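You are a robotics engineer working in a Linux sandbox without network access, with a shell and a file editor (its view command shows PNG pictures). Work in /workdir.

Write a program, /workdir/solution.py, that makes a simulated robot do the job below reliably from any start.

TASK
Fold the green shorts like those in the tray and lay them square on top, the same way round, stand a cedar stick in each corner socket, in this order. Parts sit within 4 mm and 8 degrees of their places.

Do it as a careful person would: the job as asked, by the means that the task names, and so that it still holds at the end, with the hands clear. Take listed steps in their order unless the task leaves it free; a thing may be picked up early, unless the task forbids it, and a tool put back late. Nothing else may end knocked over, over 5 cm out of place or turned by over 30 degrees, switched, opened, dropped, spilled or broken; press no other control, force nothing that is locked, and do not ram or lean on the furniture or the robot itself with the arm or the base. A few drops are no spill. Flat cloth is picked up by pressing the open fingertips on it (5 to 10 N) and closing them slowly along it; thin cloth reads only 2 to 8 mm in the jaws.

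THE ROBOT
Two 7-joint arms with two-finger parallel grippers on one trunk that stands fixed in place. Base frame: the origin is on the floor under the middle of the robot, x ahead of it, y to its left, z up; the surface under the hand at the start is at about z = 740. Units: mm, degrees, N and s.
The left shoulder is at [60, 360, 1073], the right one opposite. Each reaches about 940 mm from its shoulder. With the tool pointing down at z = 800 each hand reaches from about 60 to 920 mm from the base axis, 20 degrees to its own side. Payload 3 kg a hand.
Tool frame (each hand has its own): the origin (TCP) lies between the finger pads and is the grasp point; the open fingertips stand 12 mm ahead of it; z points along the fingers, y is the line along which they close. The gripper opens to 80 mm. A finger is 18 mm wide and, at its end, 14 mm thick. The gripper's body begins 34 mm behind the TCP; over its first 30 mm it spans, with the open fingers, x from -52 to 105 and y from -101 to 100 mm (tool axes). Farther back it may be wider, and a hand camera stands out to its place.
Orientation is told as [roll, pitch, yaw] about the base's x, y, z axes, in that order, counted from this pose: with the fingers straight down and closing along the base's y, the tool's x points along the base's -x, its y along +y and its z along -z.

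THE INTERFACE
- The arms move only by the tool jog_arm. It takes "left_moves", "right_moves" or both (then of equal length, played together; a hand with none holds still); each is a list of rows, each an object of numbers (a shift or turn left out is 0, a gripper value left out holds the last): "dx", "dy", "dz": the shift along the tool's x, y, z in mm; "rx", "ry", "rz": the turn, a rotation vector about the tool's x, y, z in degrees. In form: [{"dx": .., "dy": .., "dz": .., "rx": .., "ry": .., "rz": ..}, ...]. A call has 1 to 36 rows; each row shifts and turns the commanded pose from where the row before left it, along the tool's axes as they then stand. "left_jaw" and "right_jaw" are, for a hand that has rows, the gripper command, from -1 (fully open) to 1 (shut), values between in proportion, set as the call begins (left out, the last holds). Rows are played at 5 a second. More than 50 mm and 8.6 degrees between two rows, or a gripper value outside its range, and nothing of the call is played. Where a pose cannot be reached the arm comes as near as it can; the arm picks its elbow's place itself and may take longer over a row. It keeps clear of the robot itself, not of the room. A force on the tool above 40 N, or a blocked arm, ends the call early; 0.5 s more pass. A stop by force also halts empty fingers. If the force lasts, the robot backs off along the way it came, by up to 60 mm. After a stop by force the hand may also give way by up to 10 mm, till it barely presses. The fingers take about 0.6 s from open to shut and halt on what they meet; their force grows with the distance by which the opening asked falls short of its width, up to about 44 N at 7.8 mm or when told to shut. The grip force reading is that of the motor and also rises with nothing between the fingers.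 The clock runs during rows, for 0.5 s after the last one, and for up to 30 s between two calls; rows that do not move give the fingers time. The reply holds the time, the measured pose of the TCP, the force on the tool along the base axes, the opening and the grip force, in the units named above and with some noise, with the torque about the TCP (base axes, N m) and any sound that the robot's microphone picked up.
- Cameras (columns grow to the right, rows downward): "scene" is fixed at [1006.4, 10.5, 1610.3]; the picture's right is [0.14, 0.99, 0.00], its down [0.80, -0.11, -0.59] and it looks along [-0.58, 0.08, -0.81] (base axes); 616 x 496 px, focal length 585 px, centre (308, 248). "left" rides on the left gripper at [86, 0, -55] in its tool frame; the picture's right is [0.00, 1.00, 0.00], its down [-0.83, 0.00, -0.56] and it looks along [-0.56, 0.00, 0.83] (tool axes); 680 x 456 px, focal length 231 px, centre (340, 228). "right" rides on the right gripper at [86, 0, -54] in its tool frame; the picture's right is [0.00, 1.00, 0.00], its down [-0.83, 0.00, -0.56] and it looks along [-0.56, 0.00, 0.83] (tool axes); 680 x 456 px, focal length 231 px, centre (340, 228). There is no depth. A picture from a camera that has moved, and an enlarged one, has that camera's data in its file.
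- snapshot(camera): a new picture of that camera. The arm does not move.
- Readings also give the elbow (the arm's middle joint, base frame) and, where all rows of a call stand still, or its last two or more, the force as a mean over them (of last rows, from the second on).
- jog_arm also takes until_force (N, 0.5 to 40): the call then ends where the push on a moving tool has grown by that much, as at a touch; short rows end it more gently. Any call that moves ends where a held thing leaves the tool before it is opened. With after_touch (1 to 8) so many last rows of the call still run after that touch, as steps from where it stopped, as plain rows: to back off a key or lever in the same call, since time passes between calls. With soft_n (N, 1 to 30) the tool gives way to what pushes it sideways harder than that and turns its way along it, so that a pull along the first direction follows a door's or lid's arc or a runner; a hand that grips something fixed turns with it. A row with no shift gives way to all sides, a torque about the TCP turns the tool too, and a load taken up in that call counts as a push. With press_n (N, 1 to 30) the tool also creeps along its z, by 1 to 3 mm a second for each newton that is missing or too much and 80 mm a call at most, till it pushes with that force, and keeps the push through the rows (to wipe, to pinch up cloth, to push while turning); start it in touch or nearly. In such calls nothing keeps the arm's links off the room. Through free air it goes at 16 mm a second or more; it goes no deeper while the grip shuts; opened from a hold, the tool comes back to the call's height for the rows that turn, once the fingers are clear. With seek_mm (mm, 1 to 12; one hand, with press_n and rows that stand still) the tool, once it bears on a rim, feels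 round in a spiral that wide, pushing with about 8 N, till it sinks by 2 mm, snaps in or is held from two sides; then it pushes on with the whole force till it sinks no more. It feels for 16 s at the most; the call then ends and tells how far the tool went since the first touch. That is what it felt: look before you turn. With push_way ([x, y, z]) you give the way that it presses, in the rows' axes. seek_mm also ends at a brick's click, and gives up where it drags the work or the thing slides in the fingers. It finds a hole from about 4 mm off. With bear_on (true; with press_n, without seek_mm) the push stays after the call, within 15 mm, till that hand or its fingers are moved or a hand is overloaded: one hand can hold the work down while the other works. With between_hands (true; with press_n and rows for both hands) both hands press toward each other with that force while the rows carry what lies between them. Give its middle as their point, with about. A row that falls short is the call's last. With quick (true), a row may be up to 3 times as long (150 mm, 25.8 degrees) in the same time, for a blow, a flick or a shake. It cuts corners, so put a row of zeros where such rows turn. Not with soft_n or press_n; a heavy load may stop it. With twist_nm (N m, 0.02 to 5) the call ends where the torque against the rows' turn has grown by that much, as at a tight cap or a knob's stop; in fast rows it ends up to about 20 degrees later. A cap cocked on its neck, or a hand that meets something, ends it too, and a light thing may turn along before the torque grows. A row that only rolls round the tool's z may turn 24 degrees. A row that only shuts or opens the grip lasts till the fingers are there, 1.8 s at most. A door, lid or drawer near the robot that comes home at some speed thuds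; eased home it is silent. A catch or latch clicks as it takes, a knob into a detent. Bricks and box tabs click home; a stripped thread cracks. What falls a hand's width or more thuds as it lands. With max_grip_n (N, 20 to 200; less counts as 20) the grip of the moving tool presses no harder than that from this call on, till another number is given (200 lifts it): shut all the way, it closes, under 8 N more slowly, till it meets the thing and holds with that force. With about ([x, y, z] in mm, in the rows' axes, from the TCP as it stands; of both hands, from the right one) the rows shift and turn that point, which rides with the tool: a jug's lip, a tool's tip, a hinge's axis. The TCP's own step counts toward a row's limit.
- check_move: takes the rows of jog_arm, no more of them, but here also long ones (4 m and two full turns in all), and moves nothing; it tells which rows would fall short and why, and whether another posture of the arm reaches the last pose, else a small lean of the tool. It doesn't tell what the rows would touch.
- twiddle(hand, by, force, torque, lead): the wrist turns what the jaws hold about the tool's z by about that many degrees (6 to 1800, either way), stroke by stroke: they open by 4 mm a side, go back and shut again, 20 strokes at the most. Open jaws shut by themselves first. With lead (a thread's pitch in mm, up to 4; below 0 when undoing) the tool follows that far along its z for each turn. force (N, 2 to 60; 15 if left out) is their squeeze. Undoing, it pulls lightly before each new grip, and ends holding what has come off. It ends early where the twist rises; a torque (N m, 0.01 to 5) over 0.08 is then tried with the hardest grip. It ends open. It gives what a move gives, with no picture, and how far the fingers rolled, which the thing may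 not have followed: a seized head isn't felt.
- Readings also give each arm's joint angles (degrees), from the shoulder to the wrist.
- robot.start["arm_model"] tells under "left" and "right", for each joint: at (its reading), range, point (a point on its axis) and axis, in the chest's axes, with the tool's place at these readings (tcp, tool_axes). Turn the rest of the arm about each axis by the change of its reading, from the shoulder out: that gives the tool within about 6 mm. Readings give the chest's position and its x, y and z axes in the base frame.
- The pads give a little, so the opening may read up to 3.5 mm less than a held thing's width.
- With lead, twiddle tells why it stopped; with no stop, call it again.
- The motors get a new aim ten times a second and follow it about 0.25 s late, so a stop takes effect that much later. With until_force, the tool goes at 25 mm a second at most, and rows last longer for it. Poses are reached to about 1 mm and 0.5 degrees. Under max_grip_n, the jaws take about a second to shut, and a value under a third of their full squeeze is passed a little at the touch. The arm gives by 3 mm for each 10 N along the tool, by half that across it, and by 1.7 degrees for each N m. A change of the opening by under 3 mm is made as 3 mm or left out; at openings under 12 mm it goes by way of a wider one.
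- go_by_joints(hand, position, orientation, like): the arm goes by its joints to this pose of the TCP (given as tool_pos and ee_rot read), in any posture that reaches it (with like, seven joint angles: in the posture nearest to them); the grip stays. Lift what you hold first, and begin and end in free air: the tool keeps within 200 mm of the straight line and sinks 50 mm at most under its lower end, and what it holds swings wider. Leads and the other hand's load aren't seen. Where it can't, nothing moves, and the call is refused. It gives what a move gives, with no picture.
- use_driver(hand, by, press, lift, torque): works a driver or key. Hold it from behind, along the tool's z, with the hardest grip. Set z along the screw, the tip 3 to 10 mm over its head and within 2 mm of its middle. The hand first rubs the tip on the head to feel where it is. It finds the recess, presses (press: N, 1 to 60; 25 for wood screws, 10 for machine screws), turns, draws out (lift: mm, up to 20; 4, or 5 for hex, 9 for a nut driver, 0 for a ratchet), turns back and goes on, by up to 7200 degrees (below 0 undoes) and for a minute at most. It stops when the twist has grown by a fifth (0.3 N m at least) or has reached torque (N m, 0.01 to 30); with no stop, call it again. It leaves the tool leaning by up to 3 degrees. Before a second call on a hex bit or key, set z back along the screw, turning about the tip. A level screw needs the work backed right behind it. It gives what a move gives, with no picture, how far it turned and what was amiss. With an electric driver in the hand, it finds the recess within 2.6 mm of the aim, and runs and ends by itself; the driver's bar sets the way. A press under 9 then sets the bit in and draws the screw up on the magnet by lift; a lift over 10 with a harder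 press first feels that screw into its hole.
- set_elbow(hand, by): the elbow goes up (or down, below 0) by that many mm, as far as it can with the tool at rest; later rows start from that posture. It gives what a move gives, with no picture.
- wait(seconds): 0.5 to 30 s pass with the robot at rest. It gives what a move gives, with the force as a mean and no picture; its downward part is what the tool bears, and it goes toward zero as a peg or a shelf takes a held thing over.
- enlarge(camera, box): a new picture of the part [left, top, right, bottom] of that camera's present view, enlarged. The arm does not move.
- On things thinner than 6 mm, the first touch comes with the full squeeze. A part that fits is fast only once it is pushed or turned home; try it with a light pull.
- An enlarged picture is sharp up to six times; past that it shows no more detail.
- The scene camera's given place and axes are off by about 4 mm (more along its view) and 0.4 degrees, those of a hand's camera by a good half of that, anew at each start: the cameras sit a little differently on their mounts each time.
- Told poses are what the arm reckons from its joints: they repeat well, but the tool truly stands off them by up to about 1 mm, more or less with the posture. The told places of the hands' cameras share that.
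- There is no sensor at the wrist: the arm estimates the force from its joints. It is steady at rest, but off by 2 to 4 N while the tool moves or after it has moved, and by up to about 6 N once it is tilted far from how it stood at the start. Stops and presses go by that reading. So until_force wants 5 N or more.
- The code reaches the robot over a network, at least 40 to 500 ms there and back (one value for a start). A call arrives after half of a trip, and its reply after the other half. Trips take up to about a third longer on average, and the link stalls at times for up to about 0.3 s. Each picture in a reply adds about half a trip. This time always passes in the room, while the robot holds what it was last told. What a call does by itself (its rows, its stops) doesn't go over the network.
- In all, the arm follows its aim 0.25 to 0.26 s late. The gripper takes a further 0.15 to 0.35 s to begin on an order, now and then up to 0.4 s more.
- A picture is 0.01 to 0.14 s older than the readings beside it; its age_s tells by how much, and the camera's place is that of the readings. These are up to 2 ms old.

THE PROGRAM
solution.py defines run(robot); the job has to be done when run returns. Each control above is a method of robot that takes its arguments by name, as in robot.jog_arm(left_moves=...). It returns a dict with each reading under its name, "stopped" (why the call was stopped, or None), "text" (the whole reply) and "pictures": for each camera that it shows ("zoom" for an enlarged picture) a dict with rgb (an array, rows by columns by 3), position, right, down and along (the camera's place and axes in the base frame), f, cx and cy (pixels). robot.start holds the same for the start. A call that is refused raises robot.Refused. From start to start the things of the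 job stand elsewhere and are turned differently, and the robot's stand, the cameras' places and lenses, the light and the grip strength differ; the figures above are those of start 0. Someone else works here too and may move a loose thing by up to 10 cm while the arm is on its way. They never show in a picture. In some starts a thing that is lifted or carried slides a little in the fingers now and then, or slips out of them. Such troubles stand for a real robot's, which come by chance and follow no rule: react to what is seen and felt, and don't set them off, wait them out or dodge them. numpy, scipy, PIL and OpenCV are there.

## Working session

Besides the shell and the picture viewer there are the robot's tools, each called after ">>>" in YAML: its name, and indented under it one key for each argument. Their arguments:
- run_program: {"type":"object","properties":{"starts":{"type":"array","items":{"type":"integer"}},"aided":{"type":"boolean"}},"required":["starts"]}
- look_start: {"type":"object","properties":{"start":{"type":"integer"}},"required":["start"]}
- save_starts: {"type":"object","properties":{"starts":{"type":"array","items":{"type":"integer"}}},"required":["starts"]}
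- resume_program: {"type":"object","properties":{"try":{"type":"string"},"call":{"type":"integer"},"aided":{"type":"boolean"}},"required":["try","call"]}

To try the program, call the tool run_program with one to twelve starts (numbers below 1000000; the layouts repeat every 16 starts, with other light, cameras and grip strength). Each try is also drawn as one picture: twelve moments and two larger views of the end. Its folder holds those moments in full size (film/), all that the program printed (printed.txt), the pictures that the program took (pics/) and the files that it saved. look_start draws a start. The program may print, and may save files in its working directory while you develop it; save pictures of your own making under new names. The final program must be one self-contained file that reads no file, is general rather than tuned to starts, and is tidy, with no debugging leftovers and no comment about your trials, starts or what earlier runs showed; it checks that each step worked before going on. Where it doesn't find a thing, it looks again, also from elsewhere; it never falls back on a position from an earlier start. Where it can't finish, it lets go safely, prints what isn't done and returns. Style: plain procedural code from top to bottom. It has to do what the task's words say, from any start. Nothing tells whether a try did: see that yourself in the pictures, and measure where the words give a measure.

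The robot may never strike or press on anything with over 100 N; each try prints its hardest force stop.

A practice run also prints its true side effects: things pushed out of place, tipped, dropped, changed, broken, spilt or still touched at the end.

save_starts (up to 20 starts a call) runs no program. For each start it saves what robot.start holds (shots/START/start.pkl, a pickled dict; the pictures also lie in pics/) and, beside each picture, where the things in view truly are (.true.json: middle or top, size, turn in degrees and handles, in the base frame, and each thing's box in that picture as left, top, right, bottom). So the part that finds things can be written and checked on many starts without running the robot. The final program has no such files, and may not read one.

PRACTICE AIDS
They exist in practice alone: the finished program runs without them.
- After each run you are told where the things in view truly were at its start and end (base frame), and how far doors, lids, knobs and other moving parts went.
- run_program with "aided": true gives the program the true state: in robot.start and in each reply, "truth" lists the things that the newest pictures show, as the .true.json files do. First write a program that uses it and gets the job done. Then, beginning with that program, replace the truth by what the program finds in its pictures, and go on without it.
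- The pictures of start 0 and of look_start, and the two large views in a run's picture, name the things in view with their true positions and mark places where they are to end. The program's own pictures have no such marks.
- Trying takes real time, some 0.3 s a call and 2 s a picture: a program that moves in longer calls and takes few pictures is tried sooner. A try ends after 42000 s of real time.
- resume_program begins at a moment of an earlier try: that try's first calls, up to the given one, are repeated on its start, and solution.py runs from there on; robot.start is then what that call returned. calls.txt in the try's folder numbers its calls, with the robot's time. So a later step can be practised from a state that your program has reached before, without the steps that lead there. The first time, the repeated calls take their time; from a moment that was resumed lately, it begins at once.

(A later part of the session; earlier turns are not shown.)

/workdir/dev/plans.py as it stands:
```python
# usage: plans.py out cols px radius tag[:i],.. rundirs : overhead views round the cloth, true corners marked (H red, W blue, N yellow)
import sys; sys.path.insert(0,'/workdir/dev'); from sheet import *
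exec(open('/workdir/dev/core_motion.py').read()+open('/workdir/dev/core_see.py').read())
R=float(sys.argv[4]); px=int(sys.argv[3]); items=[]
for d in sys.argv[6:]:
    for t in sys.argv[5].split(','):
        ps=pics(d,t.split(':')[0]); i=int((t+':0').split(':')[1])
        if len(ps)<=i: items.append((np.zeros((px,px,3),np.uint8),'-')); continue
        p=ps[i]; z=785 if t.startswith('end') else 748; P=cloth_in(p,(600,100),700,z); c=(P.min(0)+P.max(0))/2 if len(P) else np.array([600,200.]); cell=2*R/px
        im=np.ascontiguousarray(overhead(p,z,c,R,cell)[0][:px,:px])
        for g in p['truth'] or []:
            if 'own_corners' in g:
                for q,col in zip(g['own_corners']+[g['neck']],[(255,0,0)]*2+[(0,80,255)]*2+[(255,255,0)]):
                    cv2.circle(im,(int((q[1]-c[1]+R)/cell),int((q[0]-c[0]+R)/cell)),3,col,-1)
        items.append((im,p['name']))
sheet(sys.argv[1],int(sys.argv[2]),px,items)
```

```bash
cd /workdir; python dev/plans.py tmp/a.png 6 300 420 lay2:0,flatH:0 runs/014_start*; grep -h "take_second_corner" runs/015_start9/log.txt | head -12 | cut -c1-250
```

```text
82 t=199.2 jog_arm <take_second_corner> {} | L[27] [491.0, 75.4, 1445.4] [7.6, -1.9, -110.1] F[2.4, -0.9, -3.1] w2.6 q[12, 3, 22, 57, -1, 110, -75]
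83 t=202.8 jog_arm <take_second_corner> {} | L[14] [651.4, 418.8, 1174.1] [0.2, 0.0, -110.0] F[0.1, -0.9, -1.0] w2.6 q[-7, 5, 1, 96, 0, 78, -115]
84 t=206.2 jog_arm <take_second_corner> {} | R[13] [540.1, 176.2, 1000.2] [0.3, 12.1, 48.3] F[0.8, 0.4, 0.0] w36.0 q[35, 47, 22, 57, -15, 89, 6]
85 t=206.2 snapshot <take_second_corner> {'camera': 'right'} tag=take_second_corner TRUE H[[537, 229, 741], [634, 396, 1172]] W[[566, 336, 759], [641, 210, 744]] N[683, 285, 744] top1194.0 open0.22
86 t=208.8 jog_arm <pinch_take_second_corner> {'right_jaw': -0.4} | R[6] [482.5, 226.2, 846.6] [0.0, 0.3, 63.4] F[-0.1, 0.5, 2.3] w56.0 q[36, 49, 23, 82, -21, 53, 2]
87 t=210.4 jog_arm <pinch_take_second_corner> {} | R[4] [482.1, 226.5, 758.4] [-0.2, -0.4, 63.2] F[-0.7, 0.9, 4.0] w56.0 q[38, 58, 20, 79, -24, 46, 3]
88 t=212.0 jog_arm <pinch_take_second_corner> {'press_n': 7, 'right_jaw': -0.4} | R[4] [482.4, 226.6, 757.5] [-0.3, -0.5, 63.2] F[-0.6, 0.1, 6.4] w56.0 q[38, 58, 20, 79, -24, 45, 3]
89 t=218.7 jog_arm <pinch_take_second_corner> {'press_n': 7, 'max_grip_n': 100, 'right_jaw': 1.0} | R[5] [482.9, 226.7, 757.6] [-0.4, -0.7, 63.1] F[2.2, 0.1, 6.7] w8.1 q[38, 58, 20, 79, -24, 45, 3]
90 t=220.0 jog_arm <pinch_take_second_corner> {} | R[3] [481.9, 226.6, 783.9] [0.0, -0.5, 63.1] F[0.7, 0.7, 0.4] w8.1 q[37, 55, 21, 81, -23, 47, 3]
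124 t=310.8 jog_arm <take_second_corner> {} | L[27] [488.6, 76.6, 1446.1] [7.6, -2.0, -110.3] F[1.5, -1.7, -3.5] w4.6 q[28, 3, 4, 58, 0, 110, -76]
125 t=314.4 jog_arm <take_second_corner> {} | L[14] [651.7, 419.7, 1175.3] [0.4, 0.0, -110.1] F[0.3, -1.3, -1.2] w4.6 q[7, 5, -14, 96, 1, 77, -116]
126 t=317.8 jog_arm <take_second_corner> {} | R[13] [541.4, 176.7, 1000.0] [0.4, 12.1, 48.2] F[-0.5, 0.7, 0.7] w59.7 q[32, 49, 27, 56, -18, 90, 7]
```

View /workdir/tmp/a.png

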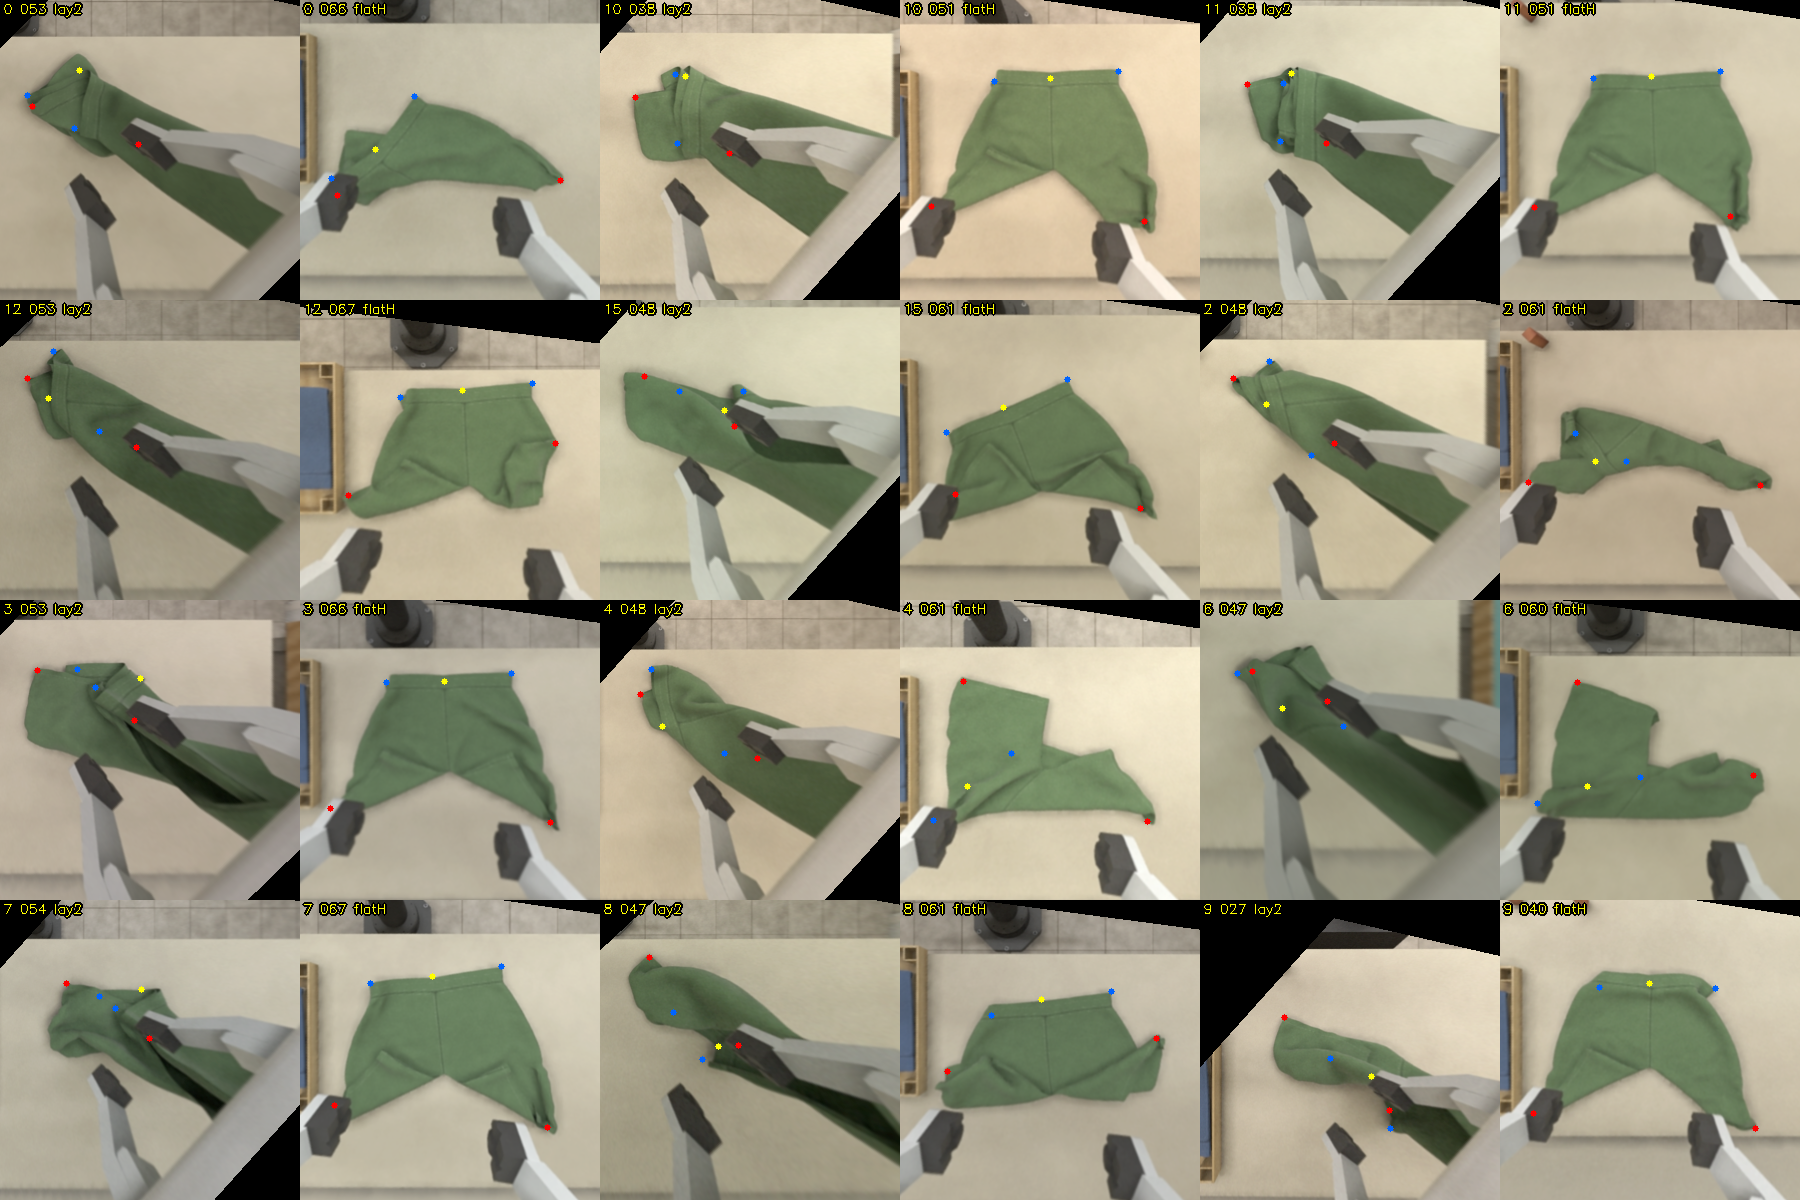

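```bash
cd /workdir; python dev/sheet.py tmp/a.png 4 450 inspect:0,inspect:1 runs/015_start{2,4,6,12,10,7}; python dev/plans.py tmp/b.png 3 500 380 fold_along:0 runs/015_start{2,4,6,12,10,7}
```

```text
(no output)
```

View /workdir/tmp/a.png

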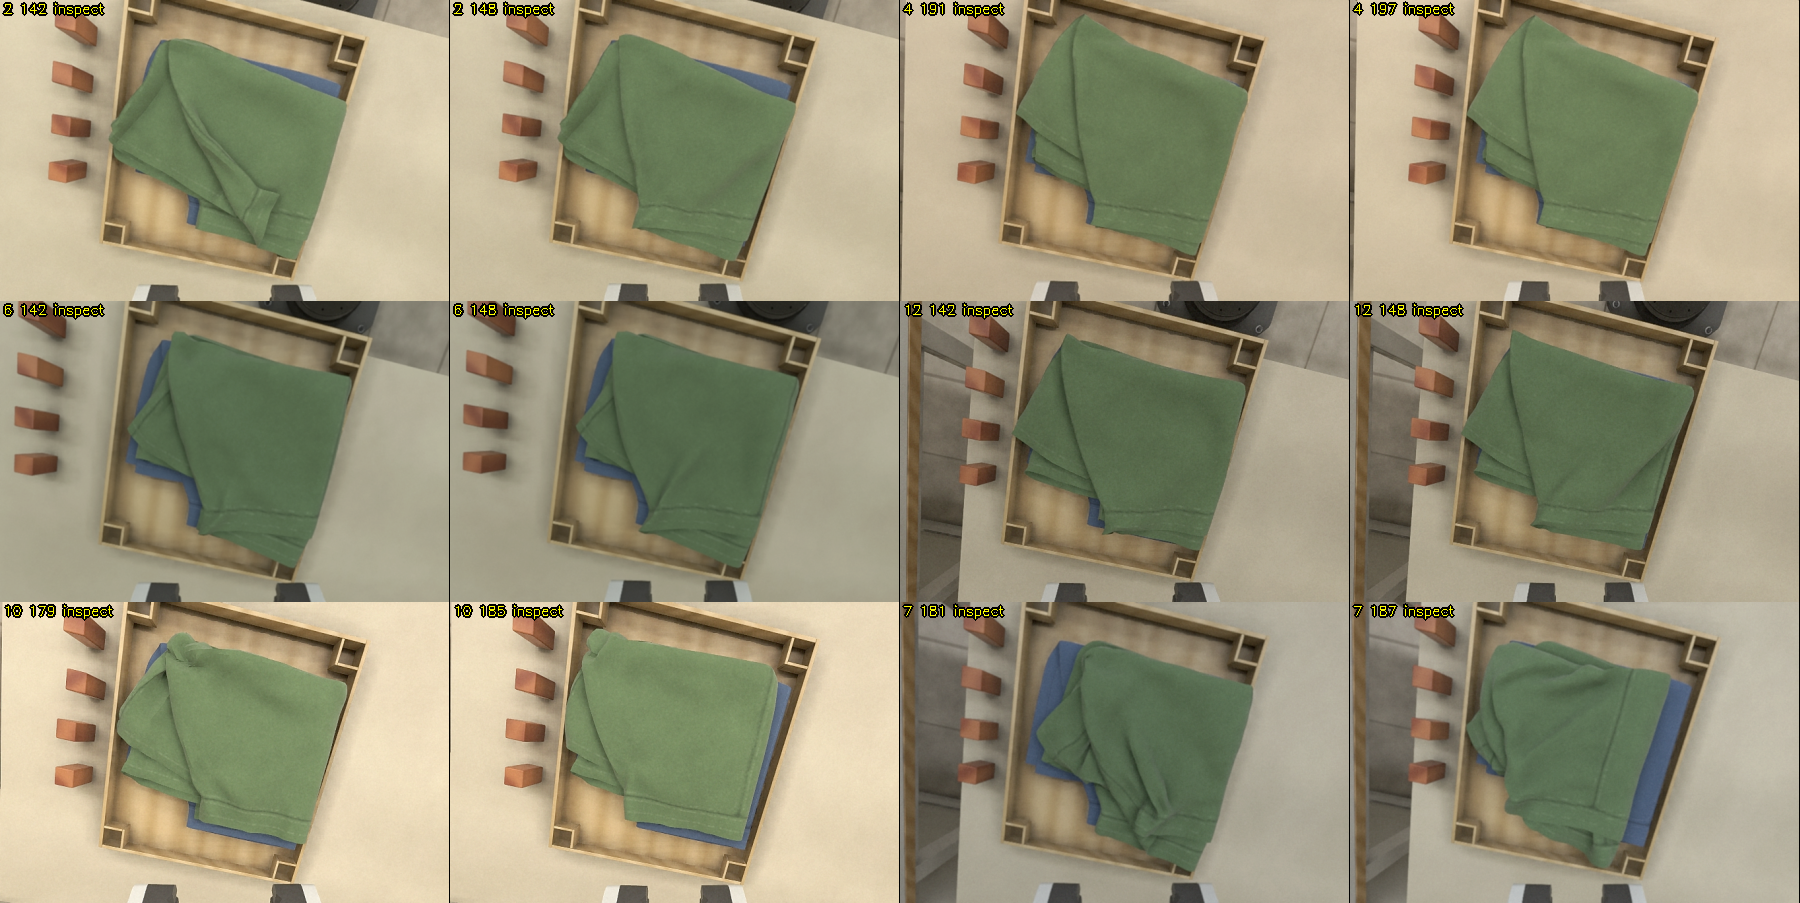

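View /workdir/tmp/b.png

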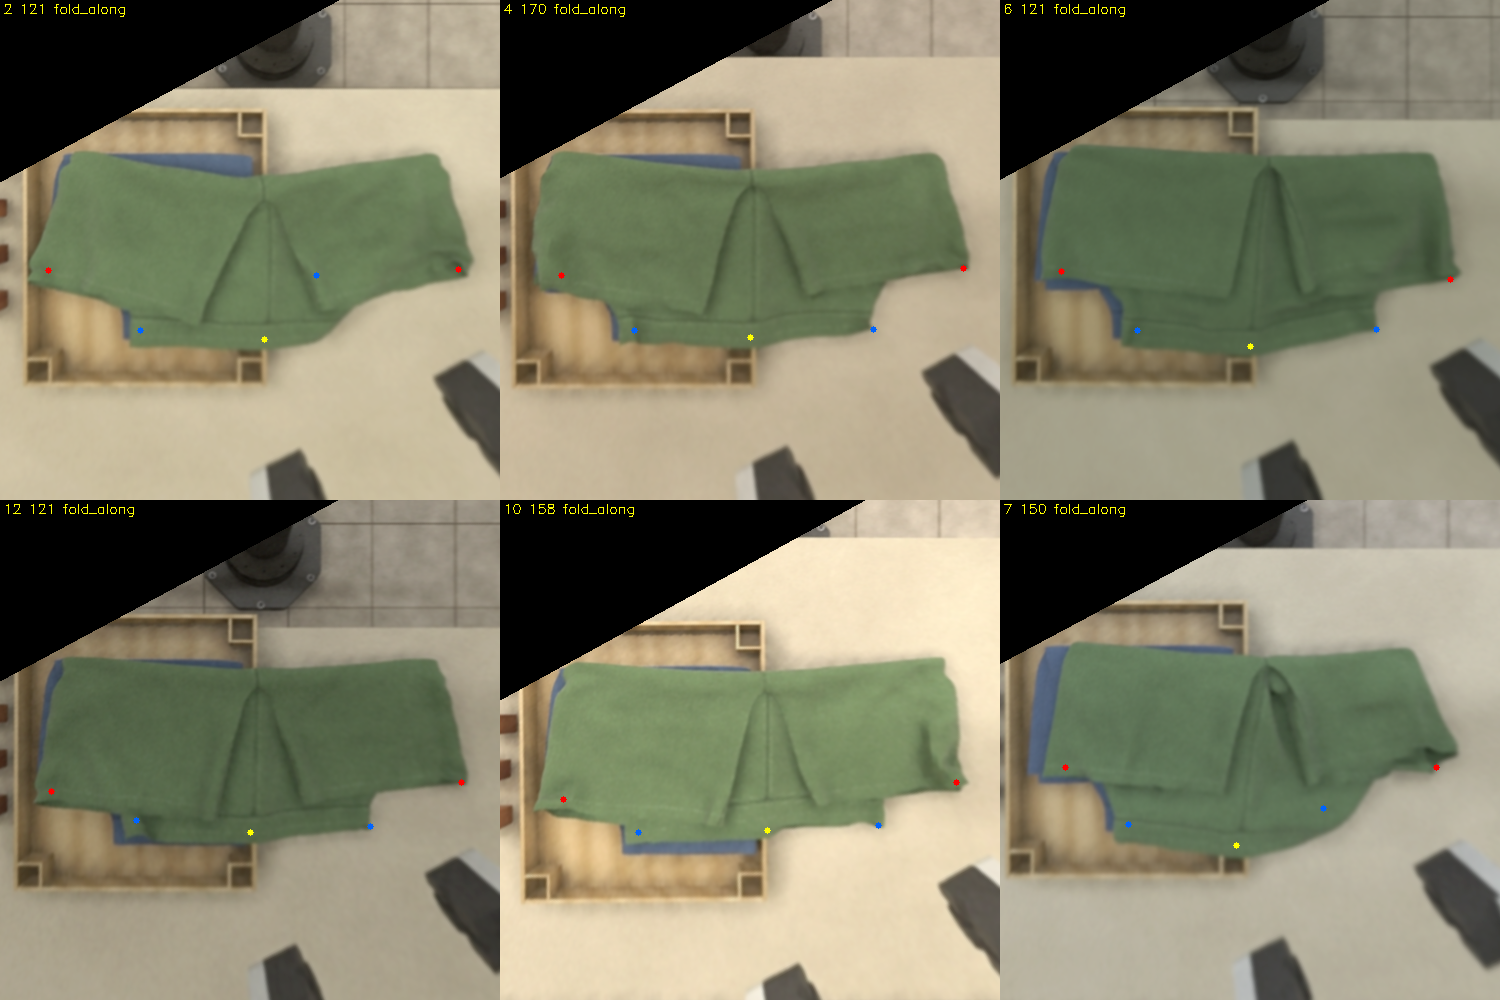

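```bash
cd /workdir; for d in runs/015_start*; do echo "== $d"; grep -E "STOP|!!|REFUSED|go_by_joints|no socket" $d/log.txt | sed -E 's/ q\[[^]]*\]//g; s/\{[^}]*\}//' | cut -c1-230 | head -14; done
```

```text
== runs/015_start0
23 t=36.1 jog_arm <carry_stick>  | R[17] [473.8, -277.2, 799.2] [-0.1, 14.2, 52.4] F[0.3, 0.0, 1.0] w0.0 STOP stopped in row 7 (right hand): the held thing left the tool; the commanded pose  !! stopped in row 7 (right hand): the h
170 t=356.8 jog_arm <socket_stick>  | R[8] [830.7, -80.5, 824.5] [-0.5, 17.3, 179.9] F[-0.5, -1.6, 3.7] w28.1 STOP stopped in row 4 (right hand): the force on the tool changed by as much as was a
181 t=398.1 jog_arm <carry_stick>  | R[4] [666.2, -441.2, 774.3] [0.0, 38.0, 91.0] F[-0.1, -1.7, 3.5] w52.0 STOP stopped in row 4 (right hand): the force on the tool passed its limit at 60 N (t
191 t=418.1 jog_arm <carry_stick>  | R[4] [666.3, -439.6, 773.7] [0.2, 37.6, 91.6] F[-1.5, -0.4, 4.5] w52.0 STOP stopped in row 4 (right hand): the force on the tool passed its limit at 48 N (t
201 t=438.2 jog_arm <carry_stick>  | R[4] [667.0, -441.0, 773.9] [0.0, 37.8, 91.7] F[-2.1, -2.2, 3.4] w52.0 STOP stopped in row 4 (right hand): the force on the tool passed its limit at 49 N (t
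211 t=458.2 jog_arm <carry_stick>  | R[4] [666.4, -440.3, 773.9] [-0.2, 37.7, 91.4] F[-0.6, -2.2, 2.5] w52.0 STOP stopped in row 4 (right hand): the force on the tool passed its limit at 54 N (t
221 t=478.2 jog_arm <carry_stick>  | R[4] [667.1, -441.4, 774.3] [0.3, 37.7, 91.7] F[-0.6, -0.1, 1.3] w52.0 STOP stopped in row 4 (right hand): the force on the tool passed its limit at 41 N (t
231 t=498.1 jog_arm <carry_stick>  | R[4] [667.5, -439.3, 774.3] [0.2, 37.7, 91.6] F[-0.3, 0.1, 1.8] w52.0 STOP stopped in row 4 (right hand): the force on the tool passed its limit at 46 N (t
241 t=518.0 jog_arm <carry_stick>  | R[4] [667.2, -440.8, 774.1] [0.6, 37.7, 91.2] F[0.7, -1.6, 3.3] w52.0 STOP stopped in row 4 (right hand): the force on the tool passed its limit at 40 N (t
251 t=537.9 jog_arm <carry_stick>  | R[4] [666.5, -439.7, 773.7] [0.1, 37.8, 91.6] F[-2.3, -0.3, 2.9] w52.0 STOP stopped in row 4 (right hand): the force on the tool passed its limit at 54 N (t
261 t=557.9 jog_arm <carry_stick>  | R[4] [667.8, -440.7, 773.9] [0.0, 37.8, 91.3] F[-0.7, -2.1, 0.4] w52.0 STOP stopped in row 4 (right hand): the force on the tool passed its limit at 52 N (t
271 t=577.8 jog_arm <carry_stick>  | R[4] [666.7, -440.7, 775.0] [-0.1, 38.3, 91.4] F[-2.7, -1.4, 2.5] w52.0 STOP stopped in row 4 (right hand): the force on the tool passed its limit at 40 N (t
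281 t=597.8 jog_arm <carry_stick>  | R[4] [666.9, -440.5, 774.0] [0.3, 37.7, 92.1] F[-1.2, -1.7, 1.6] w52.0 STOP stopped in row 4 (right hand): the force on the tool passed its limit at 57 N (t
== runs/015_start10
87 t=185.6 jog_arm <tighten>  | L[14] [495.7, 579.4, 1290.8] [-0.3, 0.0, -90.2] F[-0.9, -6.1, 1.7] w3.6 | R[14] [496.0, -10.9, 1290.1] [0.4, 0.0, 90.1] F[0.2, 4.4, -1.9] w7.0 STOP stopped in row 14 (right hand): the force on the t
94 t=202.8 jog_arm <pinch_spread_shorts>  | L[4] [876.9, 602.5, 767.2] [-19.6, -13.9, 73.7] F[-0.4, -1.9, 2.0] w56.4 | R[4] [585.1, 102.3, 764.5] [-0.2, -0.1, 11.9] F[0.0, -0.4, 2.1] w56.0 STOP stopped in row 4 (left hand): the fo
142 t=325.2 go_by_joints <spread_shorts>  | L[0] [643.0, 277.0, 1177.6] [0.0, 21.8, -8.2] F[1.2, -1.4, 1.1] w70.4
152 t=347.3 jog_arm <tighten>  | L[5] [714.3, 203.6, 1130.7] [-9.7, 0.0, 87.8] F[0.8, -3.7, 0.2] w4.0 | R[5] [712.4, -322.0, 1128.7] [-10.0, -0.4, 90.1] F[0.1, 2.0, -1.0] w2.2 STOP stopped in row 5 (left hand): the force on the to
235 t=528.2 jog_arm <socket_stick>  | R[8] [475.2, -385.4, 825.4] [-0.1, 13.9, -179.6] F[1.1, -1.0, 1.0] w28.0 STOP stopped in row 4 (right hand): the force on the tool changed by as much as was a
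240 t=561.1 go_by_joints <find_tray>  | R[0] [691.6, -223.7, 1129.4] [-0.1, 20.0, 12.2] F[-1.2, -1.2, 0.8] w46.0
== runs/015_start11
116 t=271.5 jog_arm <tighten>  | L[6] [719.5, 200.3, 1129.2] [-9.7, -0.5, 88.2] F[1.2, -1.6, 0.7] w4.0 | R[6] [717.4, -326.2, 1130.3] [-10.1, -0.1, 90.2] F[1.2, 0.7, -1.1] w3.5 STOP stopped in row 6 (left hand): the force on the t
127 t=302.5 jog_arm <pinch_fold_along>  | R[5] [685.3, 245.3, 759.5] [-9.6, 24.8, -157.5] F[-2.5, -1.1, 4.6] w2.5 !! right hand out of reach, approached as far as the arm can: row 3 (row 3: the arm is stretched; short by 0.0 mm an
130 t=309.4 jog_arm <pinch_fold_along>  | L[9] [524.0, 208.6, 852.8] [-0.9, 11.3, 86.4] F[1.3, -0.3, 1.9] w36.0 !! left hand out of reach, approached as far as the arm can: row 9 (row 9: the arm would meet the other arm; short by 
# REFUSED go_by_joints it found no way there; nothing moved
132 t=312.1 jog_arm <put_cloth_down>  | L[14] [524.0, 208.8, 852.9] [-0.9, 11.4, 86.4] F[1.6, -0.3, 1.8] w60.0 !! left hand out of reach, approached as far as the arm can: row 1 (row 1: the arm would meet the other arm; short by 1
133 t=315.2 go_by_joints <put_cloth_down>  | L[0] [599.3, 520.5, 1000.2] [-0.3, 0.1, -0.1] F[1.2, 0.1, 0.5] w60.0
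190 t=449.7 go_by_joints <find_tray>  | R[0] [681.2, -228.7, 1131.9] [0.1, 18.1, 12.1] F[-1.3, -0.6, -0.5] w46.0
== runs/015_start12
104 t=214.6 jog_arm <tighten>  | L[3] [835.8, 447.4, 1084.1] [10.6, -10.5, -46.1] F[-1.6, -3.6, -2.4] w3.6 | R[3] [832.9, 125.8, 1084.6] [-32.6, -55.0, 62.8] F[-0.7, 1.1, 0.7] w3.0 STOP stopped in row 3 (right hand): the force on 
115 t=245.3 jog_arm <tighten>  | L[6] [718.2, 205.1, 1132.2] [-10.1, 0.1, 88.2] F[-1.3, -3.8, -3.1] w2.4 | R[6] [719.8, -327.8, 1129.9] [-10.0, -0.2, 90.0] F[0.3, 5.6, -1.0] w2.4 STOP stopped in row 6 (right hand): the force on th
124 t=269.3 jog_arm <pinch_fold_along>  | R[4] [685.2, 245.1, 764.4] [-9.2, 24.9, -157.0] F[-0.4, -0.3, -0.4] w46.5 !! right hand out of reach, approached as far as the arm can: row 4 (row 4: the arm is stretched; short by 7.0 mm 
125 t=270.1 jog_arm <pinch_fold_along>  | R[4] [685.3, 245.2, 764.7] [-9.2, 24.9, -157.0] F[-0.4, -0.2, -0.4] w46.5 !! right hand out of reach, approached as far as the arm can: row 1 (row 1: the arm is stretched; short by 0.0 mm 
126 t=275.7 jog_arm <pinch_fold_along>  | R[5] [685.3, 245.2, 764.8] [-9.2, 24.9, -157.0] F[-0.4, 0.1, -0.2] w2.1 !! right hand out of reach, approached as far as the arm can: row 1 (row 1: the arm is stretched; short by 0.0 mm an
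172 t=375.3 jog_arm <socket_stick>  | R[8] [830.2, -389.4, 826.6] [-0.1, 14.0, 179.8] F[-2.8, -0.6, 0.8] w27.9 STOP stopped in row 5 (right hand): the force on the tool changed by as much as was a
173 t=385.5 jog_arm <socket_stick>  | R[3] [827.2, -391.4, 796.2] [-0.4, 13.3, 179.6] F[-0.4, -1.3, 1.0] w27.9 STOP stopped in row 3 (right hand): it sank and bears again, or is held from two side
186 t=409.8 jog_arm <socket_stick>  | R[8] [473.3, -83.0, 826.2] [0.0, 14.1, 180.0] F[-1.9, -0.1, -0.1] w28.2 STOP stopped in row 5 (right hand): the force on the tool changed by as much as was a
191 t=432.7 jog_arm <socket_stick>  | R[7] [468.5, -81.0, 824.1] [-0.1, 14.0, 179.8] F[-2.3, -0.9, 0.6] w27.9 STOP stopped in row 5 (right hand): the force on the tool changed by as much as was a
196 t=455.4 jog_arm <socket_stick>  | R[7] [473.6, -79.0, 823.7] [0.1, 5.7, 179.8] F[0.3, 1.7, 1.9] w27.9 STOP stopped in row 5 (right hand): the force on the tool changed by as much as was a
199 t=476.9 jog_arm <socket_stick>  | R[9] [472.7, -124.0, 793.7] [-0.4, 13.6, 179.9] F[0.9, 0.1, 0.8] w27.9 STOP stopped in row 9 (right hand): the force on the tool changed by as much as was a
212 t=501.7 jog_arm <socket_stick>  | R[8] [447.8, -78.3, 796.5] [0.1, 29.2, 179.2] F[-0.7, -3.8, 0.8] w27.9 STOP stopped in row 5 (right hand): the force on the tool changed by as much as was a
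# no socket 0.2
216 t=522.5 jog_arm <socket_stick>  | R[9] [474.5, -128.7, 823.8] [0.4, 13.8, 179.6] F[-1.5, 2.6, 1.1] w27.9 STOP stopped in row 4 (right hand): the force on the tool changed by as much as was a
== runs/015_start15
92 t=223.8 jog_arm <tighten>  | L[18] [495.5, 564.5, 1290.5] [0.0, -0.2, -90.1] F[0.1, -4.2, -0.1] w3.8 | R[18] [496.5, 5.1, 1289.9] [0.3, -0.4, 89.9] F[-0.1, 3.1, -2.5] w8.0 STOP stopped in row 16 (right hand): the force on the t
129 t=320.1 jog_arm <pinch_take_second_corner>  | R[4] [534.9, 342.7, 763.3] [-12.0, -20.8, 87.0] F[0.9, -1.2, 1.5] w55.7 STOP stopped in row 4 (right hand): the force on the tool passed its limit at 53 N (t
134 t=336.3 jog_arm <tighten>  | L[21] [495.2, 540.9, 1290.7] [-0.1, -0.2, -89.7] F[0.4, -4.3, 0.2] w6.1 | R[21] [495.2, 31.2, 1290.2] [0.0, -0.3, 90.5] F[1.4, 1.1, -0.8] w2.6 STOP stopped in row 13 (left hand): the force on the t
154 t=381.5 jog_arm <socket_stick>  | R[8] [827.0, -73.7, 804.9] [0.4, 14.2, -179.3] F[0.7, -3.3, -0.7] w28.2 STOP stopped in row 8 (right hand): the force on the tool changed by as much as was a
== runs/015_start2
104 t=231.6 jog_arm <tighten>  | L[3] [834.8, 443.5, 1125.8] [10.8, -10.5, -46.2] F[-1.5, -2.2, 0.1] w4.8 | R[3] [834.3, 127.0, 1124.1] [-40.2, -61.9, 69.6] F[0.1, 1.6, -3.7] w3.2 STOP stopped in row 3 (right hand): the force on t
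115 t=262.8 jog_arm <tighten>  | L[7] [720.2, 193.3, 1129.6] [-9.5, -0.2, 88.1] F[1.6, -0.5, 1.4] w2.6 | R[7] [717.5, -315.2, 1130.3] [-10.1, 0.3, 90.1] F[-2.3, 0.7, -1.7] w2.6 STOP stopped in row 6 (left hand): the force on the t
159 t=369.1 jog_arm <socket_stick>  | R[7] [827.8, -81.2, 825.7] [-0.2, 14.2, 179.7] F[-1.3, -1.1, -1.4] w28.2 STOP stopped in row 5 (right hand): the force on the tool changed by as much as was a
160 t=372.6 jog_arm <socket_stick>  | R[3] [827.3, -81.4, 797.2] [-0.1, 14.2, -179.9] F[0.3, -1.2, 0.8] w28.2 STOP stopped in row 3 (right hand): it sank and bears again, or is held from two side
173 t=398.1 jog_arm <socket_stick>  | R[8] [828.7, -389.0, 825.2] [-0.1, 13.9, 179.8] F[-0.1, -0.5, -1.2] w28.2 STOP stopped in row 5 (right hand): the force on the tool changed by as much as was a
174 t=401.8 jog_arm <socket_stick>  | R[3] [827.8, -389.9, 796.8] [-0.2, 13.8, -179.7] F[-0.6, -0.8, 0.0] w28.2 STOP stopped in row 3 (right hand): it sank and bears again, or is held from two side
200 t=452.4 jog_arm <socket_stick>  | R[7] [470.5, -388.1, 826.1] [0.0, 14.2, 179.8] F[-1.0, 0.2, -1.3] w28.2 STOP stopped in row 4 (right hand): the force on the tool changed by as much as was a
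205 t=485.5 go_by_joints <find_tray>  | R[0] [682.1, -229.4, 1132.4] [0.1, 17.9, 12.1] F[-1.3, -1.4, -1.0] w46.1
== runs/015_start3
92 t=203.5 jog_arm <tighten>  | L[17] [505.0, 577.1, 1290.6] [-0.2, 0.0, -90.1] F[0.7, -3.4, -2.8] w4.1 | R[17] [502.8, -6.7, 1288.2] [0.1, -0.3, 89.9] F[1.5, 5.2, -1.5] w3.8 STOP stopped in row 17 (right hand): the force on the t
98 t=220.6 jog_arm <pinch_spread_shorts>  | L[16] [832.5, 608.1, 844.4] [-12.0, -6.6, 79.2] F[-1.2, -0.1, 0.2] w56.0 | R[16] [650.2, 292.2, 847.8] [22.7, -6.8, -26.2] F[1.4, -0.8, 0.4] w56.0 !! right hand out of reach, approached 
99 t=222.0 jog_arm <pinch_spread_shorts>  | L[4] [833.2, 608.3, 801.7] [-12.3, -6.7, 79.5] F[0.8, -0.5, -0.3] w56.0 | R[4] [649.0, 290.8, 833.2] [22.7, -6.8, -26.2] F[0.6, -0.6, 0.4] w56.0 !! right hand out of reach, approached as
100 t=222.9 jog_arm <pinch_spread_shorts>  | L[4] [834.3, 608.7, 798.6] [-12.3, -6.7, 79.5] F[-0.6, 0.2, -1.2] w56.0 | R[4] [648.6, 291.0, 830.2] [22.8, -6.8, -26.2] F[0.8, -0.9, 0.0] w56.0 !! right hand out of reach, approached a
101 t=224.6 jog_arm <pinch_spread_shorts>  | L[5] [835.2, 608.6, 792.5] [-12.3, -6.7, 79.5] F[0.3, -0.4, -0.5] w0.0 | R[5] [648.6, 290.9, 829.6] [22.8, -6.8, -26.2] F[0.8, -1.0, 0.1] w0.0 !! right hand out of reach, approached as 
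104 t=229.3 jog_arm <pinch_spread_shorts>  | L[5] [834.9, 608.8, 800.5] [-12.3, -6.7, 79.5] F[-0.8, -0.7, -1.5] w72.5 | R[5] [648.3, 292.3, 836.7] [22.8, -6.8, -26.2] F[0.8, -0.8, -0.2] w71.3 !! right hand out of reach, approached
105 t=230.3 jog_arm <pinch_spread_shorts>  | L[4] [836.0, 609.1, 797.0] [-12.3, -6.7, 79.5] F[-1.2, 0.3, -0.7] w72.5 | R[4] [648.1, 292.2, 834.0] [22.9, -6.8, -26.2] F[1.0, -0.5, 0.1] w71.3 !! right hand out of reach, approached a
106 t=232.0 jog_arm <pinch_spread_shorts>  | L[5] [837.3, 609.5, 791.7] [-12.3, -6.7, 79.5] F[0.7, -0.5, -1.1] w0.0 | R[5] [647.9, 292.1, 831.7] [22.9, -6.8, -26.2] F[0.4, -0.4, 0.4] w0.0 !! right hand out of reach, approached as 
109 t=236.3 jog_arm <pinch_spread_shorts>  | L[5] [835.8, 609.8, 800.0] [-12.3, -6.7, 79.5] F[0.2, 0.2, -1.2] w79.8 | R[5] [648.7, 293.8, 843.4] [23.1, -6.9, -26.7] F[0.1, -1.4, -0.1] w80.0 !! right hand out of reach, approached a
110 t=237.2 jog_arm <pinch_spread_shorts>  | L[4] [837.1, 609.5, 796.2] [-12.3, -6.7, 79.5] F[-0.3, -0.5, -0.7] w79.8 | R[4] [648.4, 293.7, 840.8] [23.1, -6.9, -26.7] F[-1.2, -2.2, -0.7] w80.0 !! right hand out of reach, approache
111 t=239.4 jog_arm <pinch_spread_shorts>  | L[5] [839.8, 610.3, 781.3] [-12.3, -6.7, 79.5] F[-0.8, -1.1, -0.9] w0.0 | R[5] [648.5, 293.3, 837.7] [23.1, -6.9, -26.7] F[0.0, -1.7, -1.1] w0.0 !! right hand out of reach, approached a
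150 t=342.2 jog_arm <tighten>  | L[12] [503.9, 586.0, 1288.5] [0.2, -0.5, -90.1] F[-1.3, -5.2, -1.9] w4.1 | R[12] [504.5, -15.4, 1290.0] [0.3, 0.1, 89.6] F[0.9, 3.8, -2.5] w5.2 STOP stopped in row 12 (left hand): the force on the 
== runs/015_start4
104 t=239.2 jog_arm <tighten>  | L[15] [494.5, 561.2, 1290.3] [-0.2, 0.0, -89.9] F[0.8, -2.1, -3.2] w5.0 | R[15] [493.5, 9.4, 1288.7] [-0.2, 0.0, 89.9] F[-2.4, 2.0, -0.8] w4.7 STOP stopped in row 12 (left hand): the force on the t
125 t=295.1 go_by_joints <take_first_corner>  | L[0] [607.5, 347.8, 1107.2] [0.1, 22.0, -1.4] F[-1.9, -3.0, -1.1] w60.5
142 t=341.7 jog_arm <tighten>  | L[11] [496.3, 584.7, 1290.4] [-0.1, -0.2, -90.2] F[-1.9, -6.3, -1.4] w3.8 | R[11] [493.3, -14.3, 1288.8] [-0.4, -0.2, 89.8] F[0.7, 6.3, -1.5] w5.4 STOP stopped in row 11 (left hand): the force on t
234 t=573.6 jog_arm <socket_stick>  | R[8] [472.9, -82.1, 824.6] [0.0, 14.1, -179.8] F[-0.7, 2.7, 0.6] w28.1 STOP stopped in row 4 (right hand): the force on the tool changed by as much as was a
252 t=633.9 go_by_joints <find_tray>  | R[0] [684.6, -231.3, 1132.1] [0.0, 17.8, 11.8] F[-1.7, 2.7, -0.2] w46.1
== runs/015_start6
92 t=199.0 jog_arm <tighten>  | L[14] [556.7, 574.9, 1289.6] [-0.2, -0.5, -90.2] F[1.4, -4.7, -0.9] w3.1 | R[14] [555.7, -5.0, 1289.2] [-1.3, -1.4, 89.8] F[1.3, 5.1, -0.9] w6.1 STOP stopped in row 14 (left hand): the force on the 
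115 t=261.1 jog_arm <tighten>  | L[8] [715.8, 191.6, 1129.3] [-10.2, -0.3, 88.0] F[1.4, -4.5, -1.1] w2.4 | R[8] [716.4, -315.0, 1129.9] [-10.1, -0.1, 89.7] F[0.7, 4.7, 0.1] w7.8 STOP stopped in row 7 (left hand): the force on the 
159 t=365.3 jog_arm <socket_stick>  | R[8] [833.6, -82.0, 825.1] [0.0, 14.1, 179.7] F[2.1, 0.2, 1.0] w27.9 STOP stopped in row 4 (right hand): the force on the tool changed by as much as was a
173 t=411.1 jog_arm <socket_stick>  | R[7] [828.8, -383.1, 823.0] [-0.2, 19.4, -179.3] F[0.8, -1.2, 0.8] w27.9 STOP stopped in row 5 (right hand): the force on the tool changed by as much as was a
200 t=483.2 jog_arm <socket_stick>  | R[7] [470.0, -81.4, 825.5] [0.2, 18.6, -179.0] F[1.7, -1.3, 0.7] w27.9 STOP stopped in row 4 (right hand): the force on the tool changed by as much as was a
201 t=488.6 jog_arm <socket_stick>  | R[3] [467.7, -81.6, 797.2] [-0.1, 18.2, -178.8] F[1.0, -0.1, -0.5] w27.9 STOP stopped in row 3 (right hand): it sank and bears again, or is held from two side
209 t=505.8 jog_arm <carry_stick>  | R[4] [509.5, -40.9, 778.9] [-1.7, 37.6, -6.9] F[-2.3, 0.2, 6.0] w52.4 STOP stopped in row 4 (right hand): the force on the tool passed its limit at 48 N (t
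217 t=520.0 jog_arm <carry_stick>  | R[4] [510.0, -40.3, 777.3] [-2.2, 37.5, -6.9] F[-4.7, 3.5, 5.4] w52.4 STOP stopped in row 4 (right hand): the force on the tool passed its limit at 59 N (t
225 t=534.4 jog_arm <carry_stick>  | R[4] [510.2, -39.9, 776.0] [-2.6, 37.6, -6.7] F[-2.9, 0.1, 3.2] w52.4 STOP stopped in row 4 (right hand): the force on the tool passed its limit at 52 N (t
233 t=548.7 jog_arm <carry_stick>  | R[4] [510.3, -40.7, 774.6] [-2.8, 37.2, -6.8] F[-1.7, 2.8, 5.2] w52.4 STOP stopped in row 4 (right hand): the force on the tool passed its limit at 49 N (t
241 t=563.5 jog_arm <carry_stick>  | R[4] [509.5, -40.8, 771.9] [-2.3, 37.3, -6.9] F[-3.1, 3.0, 4.8] w51.7 STOP stopped in row 4 (right hand): the force on the tool passed its limit at 55 N (t
249 t=577.8 jog_arm <carry_stick>  | R[4] [510.5, -40.0, 770.0] [-1.4, 36.5, -5.5] F[-2.5, 1.9, 2.9] w51.7 STOP stopped in row 4 (right hand): the force on the tool passed its limit at 50 N (t
257 t=592.0 jog_arm <carry_stick>  | R[4] [511.4, -41.9, 772.1] [0.2, 37.9, -3.2] F[0.2, 1.5, 5.5] w51.7 STOP stopped in row 4 (right hand): the force on the tool passed its limit at 40 N (t
== runs/015_start7
34 t=59.3 jog_arm <carry_stick>  | R[18] [425.2, -155.1, 798.5] [-0.2, 14.1, 89.0] F[-0.1, 1.1, 1.8] w0.0 STOP stopped in row 5 (right hand): the held thing left the tool; the commanded pose  !! stopped in row 5 (right hand): the 
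97 t=203.3 jog_arm <tighten>  | L[16] [495.9, 574.4, 1290.7] [-0.4, -0.1, -90.1] F[-0.7, -3.7, -1.6] w4.1 | R[16] [496.4, -3.3, 1289.6] [0.4, -0.2, 90.1] F[-0.9, 3.8, -1.3] w3.7 STOP stopped in row 16 (right hand): the force on th
104 t=221.7 jog_arm <pinch_spread_shorts>  | L[4] [869.9, 595.1, 766.9] [-19.0, -14.2, 70.4] F[1.4, -0.5, 0.1] w56.1 | R[4] [612.1, 266.4, 767.5] [19.0, -10.8, -14.0] F[0.3, 0.7, 2.6] w56.1 STOP stopped in row 4 (left hand): the f
109 t=236.2 jog_arm <tighten>  | L[20] [494.9, 501.6, 1290.4] [-0.1, -0.4, -90.5] F[-0.1, -4.7, 0.0] w2.7 | R[20] [492.1, 66.8, 1288.6] [-0.1, -0.6, 90.2] F[-0.2, 6.6, -1.1] w3.1 STOP stopped in row 5 (right hand): the force on th
121 t=272.8 jog_arm <tighten>  | L[18] [493.3, 548.2, 1289.0] [0.2, -0.3, -90.0] F[0.1, -5.1, -1.4] w4.4 | R[18] [494.3, 24.6, 1290.8] [0.0, 0.1, 89.9] F[-0.5, 4.3, -1.0] w4.8 STOP stopped in row 12 (left hand): the force on the t
133 t=307.8 jog_arm <tighten>  | L[8] [835.6, 431.1, 1085.2] [10.5, -10.6, -46.0] F[0.1, -3.0, -2.8] w4.1 | R[8] [835.2, 137.4, 1085.2] [-38.9, -62.3, 69.4] F[-0.4, 3.0, 1.0] w3.4 STOP stopped in row 6 (right hand): the force on t
144 t=342.0 jog_arm <tighten>  | L[14] [720.4, 180.0, 1131.1] [-9.9, 0.3, 87.9] F[0.5, -5.0, -1.9] w2.7 | R[14] [719.7, -297.2, 1129.4] [-10.0, 0.0, 90.2] F[0.0, 4.5, 0.4] w8.2 STOP stopped in row 10 (left hand): the force on the 
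198 t=463.2 jog_arm <socket_stick>  | R[8] [831.4, -80.7, 826.3] [0.1, 14.0, 179.8] F[-0.4, 0.5, 2.1] w27.9 STOP stopped in row 5 (right hand): the force on the tool changed by as much as was a
199 t=470.4 jog_arm <socket_stick>  | R[3] [827.9, -81.5, 796.4] [-0.4, 13.4, 180.0] F[-0.5, 0.5, 1.8] w27.9 STOP stopped in row 3 (right hand): it sank and bears again, or is held from two side
212 t=496.7 jog_arm <socket_stick>  | R[7] [833.6, -385.5, 825.8] [0.0, 14.0, -179.8] F[-0.9, 0.0, 1.7] w27.9 STOP stopped in row 5 (right hand): the force on the tool changed by as much as was a
213 t=503.1 jog_arm <socket_stick>  | R[3] [831.4, -388.7, 795.7] [0.0, 13.8, -179.8] F[-0.7, 1.0, 2.6] w27.9 STOP stopped in row 3 (right hand): it sank and bears again, or is held from two side
239 t=554.8 jog_arm <socket_stick>  | R[7] [470.7, -386.9, 825.1] [0.0, 16.8, 180.0] F[0.1, 0.4, 2.5] w27.9 STOP stopped in row 4 (right hand): the force on the tool changed by as much as was a
240 t=560.1 jog_arm <socket_stick>  | R[3] [469.1, -386.5, 796.4] [0.2, 16.1, -179.9] F[0.4, 0.7, 1.9] w27.9 STOP stopped in row 3 (right hand): it sank and bears again, or is held from two side
244 t=574.9 go_by_joints <find_tray>  | R[0] [684.7, -227.5, 1132.0] [0.0, 18.0, 12.3] F[-1.2, -0.9, 1.4] w45.9
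== runs/015_start8
92 t=203.3 jog_arm <tighten>  | L[17] [555.0, 548.5, 1290.7] [-0.2, -0.2, -90.0] F[0.2, -0.6, -0.3] w4.4 | R[17] [553.8, 20.5, 1288.8] [-2.8, -2.8, 89.7] F[1.5, 2.4, 0.7] w6.5 STOP stopped in row 12 (left hand): the force on the t
162 t=376.8 jog_arm <socket_stick>  | R[8] [831.5, -388.1, 825.0] [0.1, 13.7, -179.7] F[1.6, -0.5, -0.1] w27.9 STOP stopped in row 4 (right hand): the force on the tool changed by as much as was a
176 t=424.4 jog_arm <socket_stick>  | R[8] [468.0, -81.5, 811.9] [-0.3, 29.7, 179.4] F[2.7, -0.6, 0.1] w27.9 STOP stopped in row 8 (right hand): the force on the tool changed by as much as was a
193 t=466.2 go_by_joints <find_tray>  | R[0] [681.4, -233.5, 1131.9] [-0.1, 18.0, 11.4] F[-1.7, 0.2, -0.3] w45.9
== runs/015_start9
92 t=227.4 jog_arm <tighten>  | L[15] [495.6, 563.7, 1289.3] [0.1, -0.1, -90.2] F[0.4, -4.5, -1.5] w2.6 | R[15] [495.5, 9.2, 1290.5] [0.1, 0.3, 89.8] F[0.2, 4.1, -0.6] w4.9 STOP stopped in row 12 (left hand): the force on the tool
134 t=335.9 jog_arm <tighten>  | L[16] [495.1, 553.3, 1290.4] [-0.2, 0.0, -90.0] F[0.1, -4.7, -1.0] w4.6 | R[16] [493.6, 16.1, 1289.8] [0.1, -0.1, 89.6] F[-0.9, 5.3, -0.4] w7.2 STOP stopped in row 11 (left hand): the force on the 
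166 t=414.5 jog_arm <socket_stick>  | R[8] [828.5, -87.1, 825.5] [0.3, 16.5, 179.9] F[-0.3, 0.7, 2.1] w28.1 STOP stopped in row 6 (right hand): the force on the tool changed by as much as was a
167 t=421.9 jog_arm <socket_stick>  | R[3] [825.7, -86.5, 796.3] [-0.1, 15.1, 179.4] F[0.5, 0.1, 2.4] w28.1 STOP stopped in row 3 (right hand): it sank and bears again, or is held from two side
180 t=449.3 jog_arm <socket_stick>  | R[8] [829.7, -391.6, 827.0] [0.0, 14.2, 179.7] F[-1.5, 0.6, 2.5] w28.1 STOP stopped in row 5 (right hand): the force on the tool changed by as much as was a
181 t=454.5 jog_arm <socket_stick>  | R[3] [826.9, -393.1, 797.3] [0.0, 13.7, 179.7] F[-1.0, 0.7, 0.6] w28.1 STOP stopped in row 3 (right hand): it sank and bears again, or is held from two side
194 t=482.4 jog_arm <socket_stick>  | R[8] [471.0, -84.9, 826.0] [0.1, 16.8, 179.9] F[-0.8, 1.5, 1.9] w28.1 STOP stopped in row 5 (right hand): the force on the tool changed by as much as was a
195 t=488.1 jog_arm <socket_stick>  | R[3] [469.2, -86.0, 797.1] [-0.2, 16.0, 179.9] F[-1.9, -0.1, 1.4] w28.1 STOP stopped in row 3 (right hand): it sank and bears again, or is held from two side
208 t=515.8 jog_arm <socket_stick>  | R[7] [471.9, -391.1, 826.9] [0.2, 14.1, 179.6] F[-1.3, 1.0, 2.6] w28.1 STOP stopped in row 4 (right hand): the force on the tool changed by as much as was a
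209 t=521.4 jog_arm <socket_stick>  | R[3] [470.5, -391.4, 797.4] [-0.1, 13.5, 179.5] F[-1.1, 0.6, 0.7] w28.1 STOP stopped in row 3 (right hand): it sank and bears again, or is held from two side
213 t=535.4 go_by_joints <find_tray>  | R[0] [685.9, -229.8, 1131.9] [0.1, 17.9, 11.7] F[-1.0, 1.4, 1.0] w46.1
```

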